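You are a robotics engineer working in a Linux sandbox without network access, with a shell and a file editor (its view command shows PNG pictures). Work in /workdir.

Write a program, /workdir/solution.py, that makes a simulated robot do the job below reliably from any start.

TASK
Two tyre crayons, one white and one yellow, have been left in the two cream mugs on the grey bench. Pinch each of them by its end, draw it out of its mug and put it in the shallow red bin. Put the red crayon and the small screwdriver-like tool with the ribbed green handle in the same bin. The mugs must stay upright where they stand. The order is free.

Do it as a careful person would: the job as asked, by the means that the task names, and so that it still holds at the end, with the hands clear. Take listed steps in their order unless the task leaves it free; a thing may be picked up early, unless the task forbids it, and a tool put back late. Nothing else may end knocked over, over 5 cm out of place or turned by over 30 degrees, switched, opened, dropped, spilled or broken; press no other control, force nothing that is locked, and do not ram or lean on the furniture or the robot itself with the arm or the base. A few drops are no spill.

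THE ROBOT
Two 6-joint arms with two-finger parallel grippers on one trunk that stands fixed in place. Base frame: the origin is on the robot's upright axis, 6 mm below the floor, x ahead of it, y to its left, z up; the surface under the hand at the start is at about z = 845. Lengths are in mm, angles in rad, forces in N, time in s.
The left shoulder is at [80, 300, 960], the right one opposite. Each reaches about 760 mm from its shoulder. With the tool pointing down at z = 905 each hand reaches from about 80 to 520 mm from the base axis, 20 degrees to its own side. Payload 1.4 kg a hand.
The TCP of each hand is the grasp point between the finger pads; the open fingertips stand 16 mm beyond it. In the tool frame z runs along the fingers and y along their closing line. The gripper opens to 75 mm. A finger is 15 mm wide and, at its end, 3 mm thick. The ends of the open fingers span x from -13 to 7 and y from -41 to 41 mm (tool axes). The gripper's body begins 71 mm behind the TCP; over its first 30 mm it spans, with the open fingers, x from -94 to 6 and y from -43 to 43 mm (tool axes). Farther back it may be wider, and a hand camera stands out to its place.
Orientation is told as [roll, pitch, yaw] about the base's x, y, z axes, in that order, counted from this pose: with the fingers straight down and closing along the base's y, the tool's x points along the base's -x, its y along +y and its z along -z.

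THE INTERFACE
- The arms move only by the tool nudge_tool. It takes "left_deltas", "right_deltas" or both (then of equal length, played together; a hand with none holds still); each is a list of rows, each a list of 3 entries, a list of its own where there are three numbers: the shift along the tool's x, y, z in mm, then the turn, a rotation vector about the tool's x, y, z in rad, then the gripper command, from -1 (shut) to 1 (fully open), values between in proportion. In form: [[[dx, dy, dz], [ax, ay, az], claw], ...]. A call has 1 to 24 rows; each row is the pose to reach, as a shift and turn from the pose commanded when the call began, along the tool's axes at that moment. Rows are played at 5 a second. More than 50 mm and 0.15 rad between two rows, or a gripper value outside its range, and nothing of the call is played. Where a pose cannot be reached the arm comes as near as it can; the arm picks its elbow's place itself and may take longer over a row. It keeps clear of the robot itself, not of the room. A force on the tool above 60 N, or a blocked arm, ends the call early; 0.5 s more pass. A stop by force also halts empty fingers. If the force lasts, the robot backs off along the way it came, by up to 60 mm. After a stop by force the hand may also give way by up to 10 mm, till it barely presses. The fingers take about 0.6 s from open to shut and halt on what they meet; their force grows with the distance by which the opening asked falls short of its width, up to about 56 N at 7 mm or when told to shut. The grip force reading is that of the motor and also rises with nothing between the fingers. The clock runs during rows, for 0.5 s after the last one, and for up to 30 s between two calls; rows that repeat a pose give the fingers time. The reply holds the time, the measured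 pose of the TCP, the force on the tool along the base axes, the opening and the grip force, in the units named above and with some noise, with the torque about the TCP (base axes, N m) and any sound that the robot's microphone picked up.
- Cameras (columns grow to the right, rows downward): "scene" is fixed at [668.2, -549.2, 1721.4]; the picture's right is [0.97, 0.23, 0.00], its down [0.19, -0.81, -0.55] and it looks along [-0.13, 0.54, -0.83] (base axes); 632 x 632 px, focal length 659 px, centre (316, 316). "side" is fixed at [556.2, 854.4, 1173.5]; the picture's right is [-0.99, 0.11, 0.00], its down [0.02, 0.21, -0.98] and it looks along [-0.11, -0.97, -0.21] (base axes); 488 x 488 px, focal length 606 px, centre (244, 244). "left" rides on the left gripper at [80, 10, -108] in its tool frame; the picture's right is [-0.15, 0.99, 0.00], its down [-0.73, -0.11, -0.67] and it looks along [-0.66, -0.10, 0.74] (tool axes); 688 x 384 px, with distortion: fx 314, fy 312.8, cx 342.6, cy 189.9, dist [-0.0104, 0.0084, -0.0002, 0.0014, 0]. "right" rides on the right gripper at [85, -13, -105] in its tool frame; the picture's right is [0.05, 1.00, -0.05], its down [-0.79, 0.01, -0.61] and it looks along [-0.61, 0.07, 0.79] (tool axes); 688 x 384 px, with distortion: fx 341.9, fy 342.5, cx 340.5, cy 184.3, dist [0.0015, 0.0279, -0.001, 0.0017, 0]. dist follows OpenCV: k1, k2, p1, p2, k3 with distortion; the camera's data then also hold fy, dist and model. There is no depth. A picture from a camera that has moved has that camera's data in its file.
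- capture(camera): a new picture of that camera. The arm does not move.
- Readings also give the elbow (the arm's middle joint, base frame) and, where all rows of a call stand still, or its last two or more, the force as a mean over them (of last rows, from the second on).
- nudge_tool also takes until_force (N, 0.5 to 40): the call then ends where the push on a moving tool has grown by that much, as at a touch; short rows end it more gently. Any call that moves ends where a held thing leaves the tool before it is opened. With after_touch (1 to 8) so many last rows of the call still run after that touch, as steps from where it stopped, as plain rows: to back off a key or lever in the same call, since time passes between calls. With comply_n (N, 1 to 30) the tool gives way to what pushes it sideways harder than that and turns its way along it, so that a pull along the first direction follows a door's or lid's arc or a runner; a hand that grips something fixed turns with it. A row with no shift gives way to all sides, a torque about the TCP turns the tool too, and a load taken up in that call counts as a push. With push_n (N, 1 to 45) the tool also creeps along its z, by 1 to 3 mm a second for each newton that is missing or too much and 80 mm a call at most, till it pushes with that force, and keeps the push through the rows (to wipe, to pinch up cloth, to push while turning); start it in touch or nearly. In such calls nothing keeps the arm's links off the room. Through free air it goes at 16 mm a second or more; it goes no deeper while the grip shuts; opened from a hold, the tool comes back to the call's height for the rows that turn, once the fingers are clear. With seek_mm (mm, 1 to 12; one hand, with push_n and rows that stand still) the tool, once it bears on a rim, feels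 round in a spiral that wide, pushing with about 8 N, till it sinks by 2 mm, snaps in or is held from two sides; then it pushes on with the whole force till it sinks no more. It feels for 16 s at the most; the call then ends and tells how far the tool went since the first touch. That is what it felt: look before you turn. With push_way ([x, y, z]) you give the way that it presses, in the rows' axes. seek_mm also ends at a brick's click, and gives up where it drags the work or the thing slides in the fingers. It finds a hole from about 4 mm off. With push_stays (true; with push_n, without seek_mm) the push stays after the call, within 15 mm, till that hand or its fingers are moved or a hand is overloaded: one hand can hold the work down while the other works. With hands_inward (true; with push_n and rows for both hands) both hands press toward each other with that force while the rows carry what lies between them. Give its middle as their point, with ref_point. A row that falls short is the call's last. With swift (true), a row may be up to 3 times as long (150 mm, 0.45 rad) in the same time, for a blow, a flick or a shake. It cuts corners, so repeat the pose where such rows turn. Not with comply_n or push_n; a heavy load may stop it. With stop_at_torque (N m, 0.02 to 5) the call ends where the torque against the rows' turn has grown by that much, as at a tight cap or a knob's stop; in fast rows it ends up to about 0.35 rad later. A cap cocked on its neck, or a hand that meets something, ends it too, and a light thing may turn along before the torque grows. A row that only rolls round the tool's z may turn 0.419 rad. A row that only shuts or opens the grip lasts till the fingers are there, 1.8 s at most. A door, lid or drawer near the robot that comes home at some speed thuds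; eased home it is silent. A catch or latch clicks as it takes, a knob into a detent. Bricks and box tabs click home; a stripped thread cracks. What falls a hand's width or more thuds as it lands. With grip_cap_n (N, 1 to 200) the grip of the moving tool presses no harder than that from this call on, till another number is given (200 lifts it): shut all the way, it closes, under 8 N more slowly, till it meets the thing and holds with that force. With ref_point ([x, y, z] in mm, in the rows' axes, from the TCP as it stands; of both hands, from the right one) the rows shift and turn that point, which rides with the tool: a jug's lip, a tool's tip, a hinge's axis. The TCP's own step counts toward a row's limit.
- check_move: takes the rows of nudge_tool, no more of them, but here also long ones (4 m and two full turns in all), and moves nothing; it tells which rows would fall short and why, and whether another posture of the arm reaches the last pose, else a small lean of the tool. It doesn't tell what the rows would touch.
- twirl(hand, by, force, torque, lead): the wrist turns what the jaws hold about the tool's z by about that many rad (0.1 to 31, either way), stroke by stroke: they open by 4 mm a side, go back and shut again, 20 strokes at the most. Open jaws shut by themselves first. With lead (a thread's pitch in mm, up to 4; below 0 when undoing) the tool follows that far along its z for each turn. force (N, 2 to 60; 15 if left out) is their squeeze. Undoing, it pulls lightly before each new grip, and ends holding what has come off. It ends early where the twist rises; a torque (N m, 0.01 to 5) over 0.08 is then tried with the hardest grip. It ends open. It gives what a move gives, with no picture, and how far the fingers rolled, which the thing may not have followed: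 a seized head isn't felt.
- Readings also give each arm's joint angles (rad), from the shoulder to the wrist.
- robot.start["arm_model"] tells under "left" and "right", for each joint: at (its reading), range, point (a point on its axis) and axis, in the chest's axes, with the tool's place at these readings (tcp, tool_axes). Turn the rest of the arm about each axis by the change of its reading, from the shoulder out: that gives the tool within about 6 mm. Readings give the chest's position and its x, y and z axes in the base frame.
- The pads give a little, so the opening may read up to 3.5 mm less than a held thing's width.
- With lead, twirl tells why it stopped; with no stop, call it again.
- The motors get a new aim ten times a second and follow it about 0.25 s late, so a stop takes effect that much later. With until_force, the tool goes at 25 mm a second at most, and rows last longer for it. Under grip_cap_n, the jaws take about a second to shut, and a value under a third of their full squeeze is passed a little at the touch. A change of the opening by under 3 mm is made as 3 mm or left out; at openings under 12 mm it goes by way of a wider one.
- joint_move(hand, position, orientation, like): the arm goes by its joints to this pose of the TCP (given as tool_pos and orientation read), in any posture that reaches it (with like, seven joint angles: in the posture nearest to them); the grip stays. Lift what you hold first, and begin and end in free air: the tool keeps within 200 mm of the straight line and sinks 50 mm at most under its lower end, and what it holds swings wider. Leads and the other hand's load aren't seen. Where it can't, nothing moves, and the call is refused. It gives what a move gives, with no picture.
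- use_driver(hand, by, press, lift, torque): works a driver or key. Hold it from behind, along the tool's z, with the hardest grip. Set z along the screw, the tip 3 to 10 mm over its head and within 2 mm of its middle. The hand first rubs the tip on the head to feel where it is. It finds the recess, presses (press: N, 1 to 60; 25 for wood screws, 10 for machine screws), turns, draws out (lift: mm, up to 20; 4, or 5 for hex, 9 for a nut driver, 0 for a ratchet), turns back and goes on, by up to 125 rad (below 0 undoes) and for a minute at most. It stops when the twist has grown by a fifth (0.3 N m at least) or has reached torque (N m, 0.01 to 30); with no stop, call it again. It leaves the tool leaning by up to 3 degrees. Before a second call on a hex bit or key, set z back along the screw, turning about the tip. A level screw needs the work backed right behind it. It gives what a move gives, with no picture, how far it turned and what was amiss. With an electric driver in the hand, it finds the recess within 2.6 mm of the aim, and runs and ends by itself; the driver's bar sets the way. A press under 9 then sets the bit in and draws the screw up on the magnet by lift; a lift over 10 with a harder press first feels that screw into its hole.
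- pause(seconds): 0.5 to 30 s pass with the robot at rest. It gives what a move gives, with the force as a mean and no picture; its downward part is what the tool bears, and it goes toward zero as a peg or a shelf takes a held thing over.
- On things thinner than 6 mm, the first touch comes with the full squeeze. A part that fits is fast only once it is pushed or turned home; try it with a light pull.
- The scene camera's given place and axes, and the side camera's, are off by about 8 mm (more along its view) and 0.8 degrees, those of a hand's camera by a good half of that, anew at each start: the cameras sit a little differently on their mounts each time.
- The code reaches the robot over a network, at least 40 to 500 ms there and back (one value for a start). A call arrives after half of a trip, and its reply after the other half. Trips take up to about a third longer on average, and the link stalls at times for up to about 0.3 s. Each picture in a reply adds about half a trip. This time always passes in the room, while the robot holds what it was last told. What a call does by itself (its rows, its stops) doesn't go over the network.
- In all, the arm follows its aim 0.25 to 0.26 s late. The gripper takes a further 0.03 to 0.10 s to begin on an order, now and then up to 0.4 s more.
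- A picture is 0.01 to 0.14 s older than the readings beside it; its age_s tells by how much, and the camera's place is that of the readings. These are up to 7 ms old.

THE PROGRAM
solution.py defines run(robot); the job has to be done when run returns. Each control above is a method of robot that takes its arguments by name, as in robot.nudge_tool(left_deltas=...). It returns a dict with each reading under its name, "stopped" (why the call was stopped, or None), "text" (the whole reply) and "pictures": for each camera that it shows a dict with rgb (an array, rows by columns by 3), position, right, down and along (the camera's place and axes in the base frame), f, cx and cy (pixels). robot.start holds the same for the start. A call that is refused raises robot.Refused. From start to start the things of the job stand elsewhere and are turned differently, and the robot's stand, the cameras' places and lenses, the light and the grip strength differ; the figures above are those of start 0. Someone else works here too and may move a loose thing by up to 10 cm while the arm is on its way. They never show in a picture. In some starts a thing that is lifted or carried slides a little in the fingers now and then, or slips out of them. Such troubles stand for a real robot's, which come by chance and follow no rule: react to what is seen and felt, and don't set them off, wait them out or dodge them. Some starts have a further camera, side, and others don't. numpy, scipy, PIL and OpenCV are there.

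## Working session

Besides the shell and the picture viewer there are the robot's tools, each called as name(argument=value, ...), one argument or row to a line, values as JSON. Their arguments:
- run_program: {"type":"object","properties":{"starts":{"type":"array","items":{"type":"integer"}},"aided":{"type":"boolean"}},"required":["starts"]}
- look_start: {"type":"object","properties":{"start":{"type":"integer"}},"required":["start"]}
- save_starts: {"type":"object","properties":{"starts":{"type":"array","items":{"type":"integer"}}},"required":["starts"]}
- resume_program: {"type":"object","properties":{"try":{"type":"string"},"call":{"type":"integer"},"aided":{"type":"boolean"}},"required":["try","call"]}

Start 0 reads:
time_s: 0.0
left_tool_pos: [397.3, 303.3, 884.9]
left_orientation: [0.007, -0.003, 0.0]
left_force: [0.2, 0.1, 0.6]
left_wrist_torque: [0.02, -0.01, -0.03]
left_gripper_width: 75.0
left_finger_force: 0.1
left_joint angles: [-0.005, 0.466, 0.0, 1.63, 1.044, 1.578, -0.005]
left_elbow: [199.0, 301.1, 1196.0]
right_tool_pos: [397.2, -303.0, 884.0]
right_orientation: [-0.005, 0.0, 0.0]
right_force: [-0.6, 0.0, 0.2]
right_wrist_torque: [-0.04, -0.01, 0.0]
right_gripper_width: 75.0
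right_finger_force: 0.0
right_joint angles: [-0.005, 0.468, 0.0, 1.63, 1.044, 1.576, -0.005]
right_elbow: [198.9, -301.1, 1196.0]
chest position: [-0.0, 0.0, 959.9]
chest axes: [[1.0, 0.0, 0.0], [0.0, 1.0, 0.0], [0.0, 0.0, 1.0]]
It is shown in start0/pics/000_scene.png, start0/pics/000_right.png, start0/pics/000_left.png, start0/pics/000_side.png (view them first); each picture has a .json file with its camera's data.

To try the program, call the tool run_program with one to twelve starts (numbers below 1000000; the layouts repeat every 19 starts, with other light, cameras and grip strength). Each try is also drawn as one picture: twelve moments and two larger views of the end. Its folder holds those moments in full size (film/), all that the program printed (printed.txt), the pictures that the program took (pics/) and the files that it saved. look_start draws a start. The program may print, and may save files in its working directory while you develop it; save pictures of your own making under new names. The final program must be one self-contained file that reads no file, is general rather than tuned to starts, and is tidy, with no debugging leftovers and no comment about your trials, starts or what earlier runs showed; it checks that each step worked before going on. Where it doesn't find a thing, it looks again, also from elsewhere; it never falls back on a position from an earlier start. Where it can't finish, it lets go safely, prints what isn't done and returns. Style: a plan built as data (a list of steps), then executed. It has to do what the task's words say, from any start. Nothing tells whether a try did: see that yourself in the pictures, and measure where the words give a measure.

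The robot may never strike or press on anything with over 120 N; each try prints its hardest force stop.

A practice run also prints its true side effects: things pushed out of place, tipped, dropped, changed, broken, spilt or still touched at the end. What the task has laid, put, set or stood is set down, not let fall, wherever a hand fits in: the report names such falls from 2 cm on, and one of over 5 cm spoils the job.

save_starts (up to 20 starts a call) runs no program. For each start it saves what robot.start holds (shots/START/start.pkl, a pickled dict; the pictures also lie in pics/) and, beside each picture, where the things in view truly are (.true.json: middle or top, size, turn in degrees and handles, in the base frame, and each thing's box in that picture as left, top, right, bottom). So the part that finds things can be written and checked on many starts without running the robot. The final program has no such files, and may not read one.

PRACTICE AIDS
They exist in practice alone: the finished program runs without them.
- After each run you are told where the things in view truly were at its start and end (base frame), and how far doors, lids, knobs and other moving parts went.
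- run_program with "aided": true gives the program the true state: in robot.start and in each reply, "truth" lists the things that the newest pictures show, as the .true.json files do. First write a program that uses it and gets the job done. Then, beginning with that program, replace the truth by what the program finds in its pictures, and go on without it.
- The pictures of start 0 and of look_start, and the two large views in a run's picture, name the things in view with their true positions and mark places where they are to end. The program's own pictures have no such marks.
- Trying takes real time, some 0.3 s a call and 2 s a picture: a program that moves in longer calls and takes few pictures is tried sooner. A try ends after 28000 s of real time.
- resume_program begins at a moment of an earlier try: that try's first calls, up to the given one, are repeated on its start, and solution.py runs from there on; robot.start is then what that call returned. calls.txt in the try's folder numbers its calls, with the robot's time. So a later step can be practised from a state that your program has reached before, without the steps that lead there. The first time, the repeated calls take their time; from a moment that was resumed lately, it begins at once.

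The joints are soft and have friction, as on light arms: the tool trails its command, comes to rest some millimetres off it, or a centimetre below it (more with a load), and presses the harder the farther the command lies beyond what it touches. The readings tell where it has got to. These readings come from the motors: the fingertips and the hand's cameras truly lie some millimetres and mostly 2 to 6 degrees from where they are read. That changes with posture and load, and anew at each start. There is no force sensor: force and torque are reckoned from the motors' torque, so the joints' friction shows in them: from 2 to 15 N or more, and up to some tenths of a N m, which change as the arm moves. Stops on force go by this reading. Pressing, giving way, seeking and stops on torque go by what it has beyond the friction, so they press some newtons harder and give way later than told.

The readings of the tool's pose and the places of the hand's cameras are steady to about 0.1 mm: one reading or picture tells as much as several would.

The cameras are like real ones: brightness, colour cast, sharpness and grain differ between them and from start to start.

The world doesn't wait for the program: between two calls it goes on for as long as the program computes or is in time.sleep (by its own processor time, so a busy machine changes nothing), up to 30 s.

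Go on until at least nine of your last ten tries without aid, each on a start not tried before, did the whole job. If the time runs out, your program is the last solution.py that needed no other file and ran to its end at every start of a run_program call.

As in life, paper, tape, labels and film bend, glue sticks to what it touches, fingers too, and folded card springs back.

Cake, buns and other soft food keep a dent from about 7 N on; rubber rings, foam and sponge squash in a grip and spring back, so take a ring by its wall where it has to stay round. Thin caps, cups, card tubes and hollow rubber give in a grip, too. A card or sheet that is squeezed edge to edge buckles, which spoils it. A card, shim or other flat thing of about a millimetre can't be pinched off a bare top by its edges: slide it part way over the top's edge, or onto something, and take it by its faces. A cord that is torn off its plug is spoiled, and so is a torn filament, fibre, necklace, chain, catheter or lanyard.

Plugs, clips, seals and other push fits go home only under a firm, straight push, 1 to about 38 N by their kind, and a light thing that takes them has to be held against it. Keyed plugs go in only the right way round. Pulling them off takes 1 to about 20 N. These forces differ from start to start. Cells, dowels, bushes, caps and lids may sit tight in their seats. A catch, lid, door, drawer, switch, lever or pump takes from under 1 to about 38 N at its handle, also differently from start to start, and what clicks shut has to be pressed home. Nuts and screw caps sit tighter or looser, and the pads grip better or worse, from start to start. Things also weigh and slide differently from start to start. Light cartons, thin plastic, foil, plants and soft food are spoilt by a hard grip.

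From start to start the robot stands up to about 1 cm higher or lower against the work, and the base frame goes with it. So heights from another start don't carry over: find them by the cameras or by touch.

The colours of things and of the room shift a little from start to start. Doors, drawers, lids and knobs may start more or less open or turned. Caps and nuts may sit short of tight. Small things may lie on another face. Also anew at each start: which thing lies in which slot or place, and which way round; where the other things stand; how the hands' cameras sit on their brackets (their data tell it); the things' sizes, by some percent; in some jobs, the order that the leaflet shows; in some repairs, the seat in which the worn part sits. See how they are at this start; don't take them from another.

```bash
cd /workdir && ls -laR . | head -50 && cat start0/pics/*.json; nproc; free -g; python3 -c "import cv2, scipy, numpy; print(cv2.__version__, scipy.__version__, numpy.__version__)"; pip list 2>/dev/null
```

```text
.:
total 16
drwxr-xr-x  4 agent agent 4096 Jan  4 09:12 .
drwxr-xr-x 22 root  root  4096 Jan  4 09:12 ..
drwxr-xr-x  2 agent agent 4096 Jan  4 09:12 pics
drwxr-xr-x  3 agent agent 4096 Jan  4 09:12 start0

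./pics:
total 8
drwxr-xr-x 2 agent agent 4096 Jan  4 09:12 .
drwxr-xr-x 4 agent agent 4096 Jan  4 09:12 ..

./start0:
total 12
drwxr-xr-x 3 agent agent 4096 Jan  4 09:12 .
drwxr-xr-x 4 agent agent 4096 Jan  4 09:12 ..
drwxr-xr-x 2 agent agent 4096 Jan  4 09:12 pics

./start0/pics:
total 1508
drwxr-xr-x 2 agent agent   4096 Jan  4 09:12 .
drwxr-xr-x 3 agent agent   4096 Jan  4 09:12 ..
-rw-r--r-- 1 agent agent    273 Jan  1  1970 000_left.json
-rw-r--r-- 1 agent agent 285305 Jan  1  1970 000_left.png
-rw-r--r-- 1 agent agent    272 Jan  1  1970 000_right.json
-rw-r--r-- 1 agent agent 302589 Jan  1  1970 000_right.png
-rw-r--r-- 1 agent agent    195 Jan  1  1970 000_scene.json
-rw-r--r-- 1 agent agent 577352 Jan  1  1970 000_scene.png
-rw-r--r-- 1 agent agent    196 Jan  1  1970 000_side.json
-rw-r--r-- 1 agent agent 351810 Jan  1  1970 000_side.png
{"position": [315.8, 312.8, 991.7], "right": [0.1463, 0.9892, 0.0115], "down": [0.7304, -0.1158, 0.6732], "along": [0.6671, -0.09, -0.7394], "f": 314.0, "cx": 342.6, "cy": 189.9, "fy": 312.8, "dist": [-0.0104, 0.0084, -0.0002, 0.0014, 0], "model": "radial", "age_s": 0.115}{"position": [310.9, -315.4, 989.0], "right": [-0.0485, 0.9977, 0.0471], "down": [0.7886, 0.0092, 0.6147], "along": [0.6129, 0.067, -0.7873], "f": 341.9, "cx": 340.5, "cy": 184.3, "fy": 342.5, "dist": [0.0015, 0.0279, -0.001, 0.0017, 0], "model": "radial", "age_s": 0.118}{"position": [668.2, -549.2, 1721.4], "right": [0.9728, 0.2315, 0.0], "down": [0.1929, -0.8106, -0.5529], "along": [-0.128, 0.5378, -0.8333], "f": 659.2, "cx": 316.0, "cy": 316.0, "age_s": 0.113}{"position": [556.2, 854.4, 1173.5], "right": [-0.9935, 0.1139, 0.0], "down": [0.0242, 0.2108, -0.9772], "along": [-0.1113, -0.9709, -0.2122], "f": 605.5, "cx": 244.0, "cy": 244.0, "age_s": 0.114}2
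               total        used        free      shared  buff/cache   available
Mem:               3           0           3           0           0           3
Swap:              0           0           0
4.12.0 1.16.1 2.3.5
```

View /workdir/start0/pics/000_scene.png

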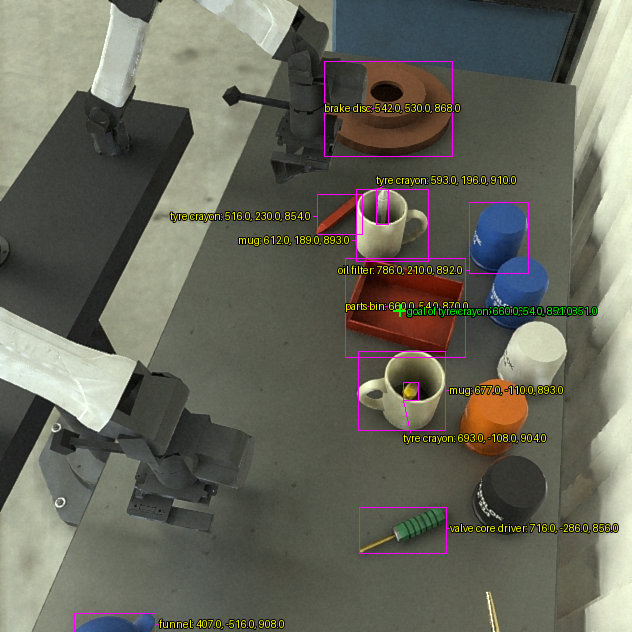

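View /workdir/start0/pics/000_right.png

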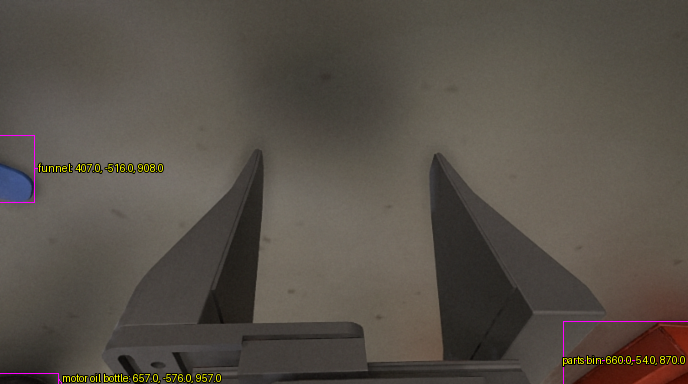

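View /workdir/start0/pics/000_left.png

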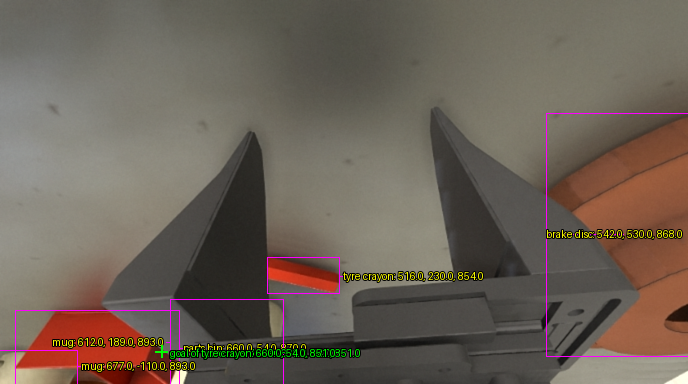

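View /workdir/start0/pics/000_side.png

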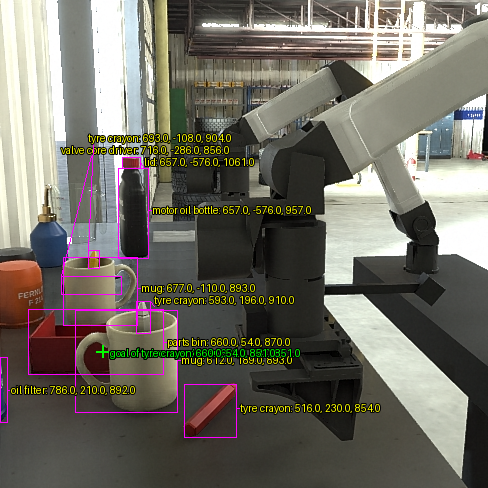

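save_starts(
  starts=[0,1,2,3,4,5,6,7,8,9,10,11,12,13,14,15,16,17,18,19],
)

```text
shots/0: start.pkl, pics/000_scene.true.json, pics/000_right.true.json, pics/000_left.true.json, pics/000_side.true.json
shots/1: start.pkl, pics/000_scene.true.json, pics/000_right.true.json, pics/000_left.true.json, pics/000_side.true.json
shots/2: start.pkl, pics/000_scene.true.json, pics/000_right.true.json, pics/000_left.true.json, pics/000_side.true.json
shots/3: start.pkl, pics/000_scene.true.json, pics/000_right.true.json, pics/000_left.true.json, pics/000_side.true.json
shots/4: start.pkl, pics/000_scene.true.json, pics/000_right.true.json, pics/000_left.true.json, pics/000_side.true.json
shots/5: start.pkl, pics/000_scene.true.json, pics/000_right.true.json, pics/000_left.true.json, pics/000_side.true.json
shots/6: start.pkl, pics/000_scene.true.json, pics/000_right.true.json, pics/000_left.true.json, pics/000_side.true.json
shots/7: start.pkl, pics/000_scene.true.json, pics/000_right.true.json, pics/000_left.true.json, pics/000_side.true.json
shots/8: start.pkl, pics/000_scene.true.json, pics/000_right.true.json, pics/000_left.true.json, pics/000_side.true.json
shots/9: start.pkl, pics/000_scene.true.json, pics/000_right.true.json, pics/000_left.true.json, pics/000_side.true.json
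shots/10: start.pkl, pics/000_scene.true.json, pics/000_right.true.json, pics/000_left.true.json, pics/000_side.true.json
shots/11: start.pkl, pics/000_scene.true.json, pics/000_right.true.json, pics/000_left.true.json, pics/000_side.true.json
shots/12: start.pkl, pics/000_scene.true.json, pics/000_right.true.json, pics/000_left.true.json, pics/000_side.true.json
shots/13: start.pkl, pics/000_scene.true.json, pics/000_right.true.json, pics/000_left.true.json, pics/000_side.true.json
shots/14: start.pkl, pics/000_scene.true.json, pics/000_right.true.json, pics/000_left.true.json, pics/000_side.true.json
shots/15: start.pkl, pics/000_scene.true.json, pics/000_right.true.json, pics/000_left.true.json, pics/000_side.true.json
shots/16: start.pkl, pics/000_scene.true.json, pics/000_right.true.json, pics/000_left.true.json, pics/000_side.true.json
shots/17: start.pkl, pics/000_scene.true.json, pics/000_right.true.json, pics/000_left.true.json, pics/000_side.true.json
shots/18: start.pkl, pics/000_scene.true.json, pics/000_right.true.json, pics/000_left.true.json, pics/000_side.true.json
shots/19: start.pkl, pics/000_scene.true.json, pics/000_right.true.json, pics/000_left.true.json, pics/000_side.true.json
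```

```bash
cd /workdir && ls shots/0 shots/0/pics; cat shots/0/pics/000_scene.true.json; echo; python3 -c "
import pickle
d=pickle.load(open('shots/0/start.pkl','rb'))
for k,v in d.items():
    if k=='pictures':
        for c,p in v.items(): print(c,{a:(b if a!='rgb' else b.shape) for a,b in p.items()})
    else: print(k,repr(v))
"; python3 --version; python3 -c "help('modules')" 2>/dev/null | tail -90
```

```text
shots/0:
pics
start.pkl

shots/0/pics:
000_left.json
000_left.png
000_left.true.json
000_right.json
000_right.png
000_right.true.json
000_scene.json
000_scene.png
000_scene.true.json
000_side.json
000_side.png
000_side.true.json
{"time_s": 0.0, "things": [{"name": "tyre crayon", "centre": [516.0, 230.0, 854.0], "size": [115.0, 15.0, 17.0], "yaw": -119.0, "tilt": 0, "foot_top_z": [845.0, 862.0], "box": [317, 194, 362, 234]}, {"name": "parts bin", "centre": [660.0, 54.0, 870.0], "size": [159.0, 109.0, 50.0], "yaw": -5.0, "tilt": 0, "foot_top_z": [845.0, 895.0], "box": [345, 258, 465, 357]}, {"name": "tyre crayon", "centre": [593.0, 196.0, 910.0], "size": [115.0, 15.0, 17.0], "yaw": 75.0, "tilt": 90, "foot_top_z": [852.0, 967.0], "box": [376, 189, 388, 224]}, {"name": "valve core driver", "centre": [716.0, -286.0, 856.0], "size": [120.0, 22.0, 22.0], "yaw": -143.0, "tilt": 0, "foot_top_z": [845.0, 867.0], "box": [359, 507, 446, 553]}, {"name": "tyre crayon", "centre": [693.0, -108.0, 904.0], "size": [115.0, 15.0, 17.0], "yaw": -96.0, "tilt": 61, "foot_top_z": [850.0, 958.0], "box": [403, 382, 418, 400]}, {"name": "mug", "centre": [612.0, 189.0, 893.0], "size": [116.0, 78.0, 95.0], "yaw": 10.0, "tilt": 0, "foot_top_z": [845.0, 940.0], "handles": [[665.0, 198.0, 901.0]], "box": [356, 189, 428, 261]}, {"name": "mug", "centre": [677.0, -110.0, 893.0], "size": [116.0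, 78.0, 95.0], "yaw": -160.0, "tilt": 0, "foot_top_z": [845.0, 940.0], "handles": [[627.0, -128.0, 901.0]], "box": [358, 351, 445, 430]}, {"name": "funnel", "centre": [407.0, -516.0, 908.0], "size": [135.0, 115.0, 125.0], "yaw": 63.0, "tilt": 0, "foot_top_z": [845.0, 970.0], "box": [74, 613, 155, 632]}, {"name": "brake disc", "centre": [542.0, 530.0, 868.0], "size": [260.0, 260.0, 46.0], "yaw": -106.0, "tilt": 0, "foot_top_z": [845.0, 891.0], "box": [324, 61, 452, 156]}, {"name": "motor oil bottle", "centre": [657.0, -576.0, 957.0], "size": [117.0, 58.0, 223.0], "yaw": 102.0, "tilt": 0, "foot_top_z": [845.0, 1068.0]}, {"name": "oil filter", "centre": [786.0, 210.0, 892.0], "size": [78.0, 78.0, 93.0], "yaw": -91.0, "tilt": 0, "foot_top_z": [845.0, 938.0], "box": [469, 202, 528, 273]}, {"name": "lid", "centre": [657.0, -576.0, 1061.0], "size": [40.0, 40.0, 22.0], "yaw": 102.0, "tilt": 0, "foot_top_z": [1050.0, 1072.0]}]}
stopped None
text 'time_s: 0.0\nleft_tool_pos: [397.3, 303.3, 884.9]\nleft_orientation: [0.007, -0.003, 0.0]\nleft_force: [0.2, 0.1, 0.6]\nleft_wrist_torque: [0.02, -0.01, -0.03]\nleft_gripper_width: 75.0\nleft_finger_force: 0.1\nleft_joint angles: [-0.005, 0.466, 0.0, 1.63, 1.044, 1.578, -0.005]\nleft_elbow: [199.0, 301.1, 1196.0]\nright_tool_pos: [397.2, -303.0, 884.0]\nright_orientation: [-0.005, 0.0, 0.0]\nright_force: [-0.6, 0.0, 0.2]\nright_wrist_torque: [-0.04, -0.01, 0.0]\nright_gripper_width: 75.0\nright_finger_force: 0.0\nright_joint angles: [-0.005, 0.468, 0.0, 1.63, 1.044, 1.576, -0.005]\nright_elbow: [198.9, -301.1, 1196.0]\nchest position: [-0.0, 0.0, 959.9]\nchest axes: [[1.0, 0.0, 0.0], [0.0, 1.0, 0.0], [0.0, 0.0, 1.0]]'
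time_s 0.0
left_tool_pos [397.3, 303.3, 884.9]
left_orientation [0.007, -0.003, 0.0]
left_force [0.2, 0.1, 0.6]
left_wrist_torque [0.02, -0.01, -0.03]
left_gripper_width 75.0
left_finger_force 0.1
left_joint angles [-0.005, 0.466, 0.0, 1.63, 1.044, 1.578, -0.005]
left_elbow [199.0, 301.1, 1196.0]
right_tool_pos [397.2, -303.0, 884.0]
right_orientation [-0.005, 0.0, 0.0]
right_force [-0.6, 0.0, 0.2]
right_wrist_torque [-0.04, -0.01, 0.0]
right_gripper_width 75.0
right_finger_force 0.0
right_joint angles [-0.005, 0.468, 0.0, 1.63, 1.044, 1.576, -0.005]
right_elbow [198.9, -301.1, 1196.0]
chest position [-0.0, 0.0, 959.9]
chest axes [[1.0, 0.0, 0.0], [0.0, 1.0, 0.0], [0.0, 0.0, 1.0]]
scene {'position': array([ 668.2, -549.2, 1721.4]), 'right': array([0.9728, 0.2315, 0.    ]), 'down': array([ 0.1929, -0.8106, -0.5529]), 'along': array([-0.128 ,  0.5378, -0.8333]), 'f': 659.2, 'cx': 316.0, 'cy': 316.0, 'age_s': 0.113, 'rgb': (632, 632, 3)}
right {'position': array([ 310.9, -315.4,  989. ]), 'right': array([-0.0485,  0.9977,  0.0471]), 'down': array([0.7886, 0.0092, 0.6147]), 'along': array([ 0.6129,  0.067 , -0.7873]), 'f': 341.9, 'cx': 340.5, 'cy': 184.3, 'fy': 342.5, 'dist': array([ 0.0015,  0.0279, -0.001 ,  0.0017,  0.    ]), 'model': 'radial', 'age_s': 0.118, 'rgb': (384, 688, 3)}
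left {'position': array([315.8, 312.8, 991.7]), 'right': array([0.1463, 0.9892, 0.0115]), 'down': array([ 0.7304, -0.1158,  0.6732]), 'along': array([ 0.6671, -0.09  , -0.7394]), 'f': 314.0, 'cx': 342.6, 'cy': 189.9, 'fy': 312.8, 'dist': array([-0.0104,  0.0084, -0.0002,  0.0014,  0.    ]), 'model': 'radial', 'age_s': 0.115, 'rgb': (384, 688, 3)}
side {'position': array([ 556.2,  854.4, 1173.5]), 'right': array([-0.9935,  0.1139,  0.    ]), 'down': array([ 0.0242,  0.2108, -0.9772]), 'along': array([-0.1113, -0.9709, -0.2122]), 'f': 605.5, 'cx': 244.0, 'cy': 244.0, 'age_s': 0.114, 'rgb': (488, 488, 3)}
arm_model {'left': {'at': [-0.00506, 0.46565, 0.0, 1.62944, 1.04371, 1.57795, -0.00524], 'range': [[-2.58309, 3.01942], [-1.53589, 2.05949], [0.0, 0.0], [0.03491, 3.05433], [-1.53589, 1.53589], [0.03491, 3.10669], [-2.05949, 2.05949]], 'point': [[60.0, 300.0, -40.9], [80.0, 300.1, 0.0], [80.0, 300.1, 0.0], [198.5, 300.7, 235.9], [440.7, 301.9, 165.2], [480.4, 302.2, 91.3], [441.0, 302.2, 55.9]], 'axis': [[0.0, 0.0, -1.0], [-0.0051, 1.0, 0.0], [0.0, 0.0, 0.0], [-0.0051, 1.0, 0.0], [-0.0051, 1.0, 0.0], [1.0, 0.0051, 0.0028], [-0.0028, -0.0071, 1.0]], 'slides': [False, False, False, False, False, False, False], 'tcp': [397.3, 303.1, -75.2], 'tool_axes': [[-1.0, 0.0001, -0.0028], [0.0001, 1.0, 0.0071], [0.0028, 0.0071, -1.0]]}, 'right': {'at': [-0.00541, 0.46757, 0.0, 1.62961, 1.04406, 1.57656, -0.00506], 'range': [[-2.58309, 3.01942], [-1.53589, 2.05949], [0.0, 0.0], [0.03491, 3.05433], [-1.53589, 1.53589], [0.03491, 3.10669], [-2.05949, 2.05949]], 'point': [[60.0, -300.0, -40.9], [80.0, -300.1, 0.0], [80.0, -300.1, 0.0], [199.0, -300.7, 235.7], [441.0, -302.0, 164.4], [480.5, -302.3, 90.5], [441.0, -302.3, 55.1]], 'axis': [[0.0, 0.0, 1.0], [0.0054, 1.0, 0.0], [0.0, 0.0, 0.0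], [0.0054, 1.0, 0.0], [0.0054, 1.0, 0.0], [-1.0, 0.0054, -0.0004], [0.0004, -0.0058, -1.0]], 'slides': [False, False, False, False, False, False, False], 'tcp': [397.1, -303.0, -75.9], 'tool_axes': [[-1.0, 0.0004, -0.0004], [0.0004, 1.0, -0.0058], [0.0004, -0.0058, -1.0]]}}
Python 3.13.15

Please wait a moment while I gather a list of all available modules...

OpenGL              _stat               fcntl               readline
PIL                 _statistics         filecmp             reprlib
__future__          _string             fileinput           resource
__hello__           _strptime           fnmatch             rlcompleter
__phello__          _struct             fractions           robot_link
_abc                _suggestions        fsspec              runpy
_aix_support        _symtable           ftplib              sched
_android_support    _sysconfig          functools           scipy
_apple_support      _sysconfigdata__linux_x86_64-linux-gnu gc                  secrets
_ast                _testbuffer         genericpath         select
_asyncio            _testcapi           getopt              selectors
_bisect             _testclinic         getpass             shelve
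_blake2             _testclinic_limited gettext             shlex
_bz2                _testexternalinspection glfw                shutil
_codecs             _testimportmultiple glob                signal
_codecs_cn          _testinternalcapi   graphlib            site
_codecs_hk          _testlimitedcapi    grp                 smtplib
_codecs_iso2022     _testmultiphase     gzip                socket
_codecs_jp          _testsinglephase    hashlib             socketserver
_codecs_kr          _thread             heapq               sqlite3
_codecs_tw          _threading_local    hmac                sre_compile
_collections        _tokenize           html                sre_constants
_collections_abc    _tracemalloc        http                sre_parse
_colorize           _typing             idlelib             ssl
_compat_pickle      _uuid               imaplib             stat
_compression        _warnings           importlib           statistics
_contextvars        _weakref            importlib_resources string
_csv                _weakrefset         inspect             stringprep
_ctypes             _xxtestfuzz         io                  struct
_ctypes_test        _zoneinfo           ipaddress           subprocess
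_curses             abc                 itertools           symtable
_curses_panel       absl                json                sys
_datetime           antigravity         keyword             sysconfig
_dbm                argparse            linecache           syslog
_decimal            array               locale              tabnanny
_elementtree        ast                 logging             tarfile
_functools          asyncio             lzma                tempfile
_gdbm               atexit              mailbox             termios
_hashlib            base64              marshal             test
_heapq              bdb                 math                textwrap
_imp                binascii            mimetypes           this
_interpchannels     bisect              mmap                threading
_interpqueues       builtins            modulefinder        time
_interpreters       bz2                 mujoco              timeit
_io                 cProfile            multiprocessing     tkinter
_ios_support        calendar            netrc               token
_json               cmath               ntpath              tokenize
_locale             cmd                 nturl2path          tomllib
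_lsprof             code                numbers             trace
_lzma               codecs              numpy               traceback
_markupbase         codeop              opcode              tracemalloc
_md5                collections         operator            tty
_multibytecodec     colorsys            optparse            turtle
_multiprocessing    compileall          os                  turtledemo
_opcode             concurrent          pathlib             types
_opcode_metadata    configparser        pdb                 typing
_operator           contextlib          pickle              typing_extensions
_osx_support        contextvars         pickletools         unicodedata
_pickle             copy                pkgutil             unittest
_posixshmem         copyreg             platform            urllib
_posixsubprocess    csv                 plistlib            uuid
_py_abc             ctypes              poplib              venv
_pydatetime         curses              posix               warnings
_pydecimal          cv2                 posixpath           wave
_pyio               dataclasses         pprint              weakref
_pylong             datetime            profile             webbrowser
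_pyrepl             dbm                 pstats              wsgiref
_queue              decimal             pty                 xml
_random             difflib             pwd                 xmlrpc
_sha1               dis                 py_compile          xxlimited
_sha2               doctest             pyclbr              xxlimited_35
_sha3               email               pydoc               xxsubtype
_signal             encodings           pydoc_data          zipapp
_sitebuiltins       ensurepip           pyexpat             zipfile
_socket             enum                queue               zipimport
_sqlite3            errno               quopri              zipp
_sre                etils               random              zlib
_ssl                faulthandler        re                  zoneinfo

Enter any module name to get more help.  Or, type "modules spam" to search
for modules whose name or summary contain the string "spam".
```

```bash
cd /workdir && mkdir -p dev && python3 -c "
import pickle, numpy as np, cv2
ims=[]
for s in range(20):
    d=pickle.load(open(f'shots/{s}/start.pkl','rb'))
    im=d['pictures']['scene']['rgb'][:,:,::-1].copy()
    print(s,im.shape,list(d['pictures']), d['pictures']['scene']['position'], d['pictures']['scene']['along'], d['pictures']['scene']['f'], d['left_tool_pos'])
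    im=cv2.resize(im,(632,632))
    cv2.putText(im,str(s),(10,30),0,1,(0,255,255),2)
    ims.append(im)
for k in range(4):
    a=ims[k*6:k*6+6]
    while len(a)<6: a.append(np.zeros_like(ims[0]))
    cv2.imwrite(f'dev/m{k}.png',np.vstack([np.hstack(a[:3]),np.hstack(a[3:])]))
"
```

```text
0 (632, 632, 3) ['scene', 'right', 'left', 'side'] [ 668.2 -549.2 1721.4] [-0.128   0.5378 -0.8333] 659.2 [397.3, 303.3, 884.9]
1 (632, 632, 3) ['scene', 'right', 'left', 'side'] [ 788.8  490.6 1777.5] [-0.4082 -0.4135 -0.8139] 740.1 [278.0, 579.1, 888.1]
2 (632, 632, 3) ['scene', 'right', 'left', 'side'] [ 645.2  684.  1955.4] [-0.1674 -0.5823 -0.7955] 868.2 [398.4, 298.6, 885.5]
3 (632, 632, 3) ['scene', 'right', 'left', 'side'] [ 737.5 -707.5 1462.5] [-0.362   0.7015 -0.6139] 665.7 [396.8, 300.9, 888.2]
4 (632, 632, 3) ['scene', 'right', 'left', 'side'] [ 527.   640.8 1487. ] [-0.0442 -0.7607 -0.6476] 697.8 [301.9, 298.2, 891.5]
5 (632, 632, 3) ['scene', 'right', 'left', 'side'] [ 874.6 -483.5 1435.9] [-0.5226  0.6222 -0.5828] 808.8 [397.6, 299.6, 885.5]
6 (632, 632, 3) ['scene', 'right', 'left', 'side'] [ 747.1  697.2 1507.6] [-0.3607 -0.6993 -0.6171] 558.6 [398.7, 302.8, 885.6]
7 (632, 632, 3) ['scene', 'right', 'left', 'side'] [ 791.9 -310.4 1661.6] [-0.4793  0.3816 -0.7903] 697.3 [377.5, 408.9, 884.7]
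8 (632, 632, 3) ['scene', 'right', 'left', 'side'] [ 803.   568.2 1526.8] [-0.3276 -0.6884 -0.6471] 751.3 [397.9, 301.2, 885.9]
9 (632, 632, 3) ['scene', 'right', 'left', 'side'] [ 823.2  -78.9 1725.4] [-0.5096  0.1711 -0.8432] 602.8 [302.0, 300.2, 890.2]
10 (632, 632, 3) ['scene', 'right', 'left', 'side'] [ 638.2 -346.7 1748.5] [-0.3055  0.4991 -0.8109] 706.2 [203.9, 617.9, 886.2]
11 (632, 632, 3) ['scene', 'right', 'left', 'side'] [ -66.1  832.7 1981.2] [ 0.337  -0.5259 -0.7809] 868.2 [322.9, 539.7, 892.5]
12 (632, 632, 3) ['scene', 'right', 'left', 'side'] [ 839.8  363.2 1720.1] [-0.3677 -0.4561 -0.8104] 712.8 [399.2, 298.0, 886.8]
13 (632, 632, 3) ['scene', 'right', 'left', 'side'] [ 827.6  493.  1638.3] [-0.4487 -0.4637 -0.7639] 640.9 [306.3, 299.6, 885.4]
14 (632, 632, 3) ['scene', 'right', 'left', 'side'] [ 682.6  691.7 1558.9] [-0.2238 -0.6904 -0.6879] 635.9 [395.9, 296.9, 893.5]
15 (632, 632, 3) ['scene', 'right', 'left', 'side'] [   95.6 -1244.8  2005.5] [ 0.2058  0.738  -0.6426] 868.2 [398.8, 296.8, 885.7]
16 (632, 632, 3) ['scene', 'right', 'left', 'side'] [ 619.6  882.1 1503.8] [-0.2381 -0.7929 -0.5608] 809.9 [294.0, 566.6, 889.9]
17 (632, 632, 3) ['scene', 'right', 'left', 'side'] [ 832.  -411.9 1617.2] [-0.4129  0.5018 -0.7601] 629.8 [397.7, 297.4, 885.4]
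18 (632, 632, 3) ['scene', 'right', 'left', 'side'] [ 725.3 -378.2 1770.8] [-0.2745  0.4118 -0.869 ] 647.5 [307.2, 556.1, 886.7]
19 (632, 632, 3) ['scene', 'right', 'left', 'side'] [ 166.9 -390.5 1751.6] [ 0.4403  0.4576 -0.7725] 594.2 [397.4, 302.4, 885.2]
```

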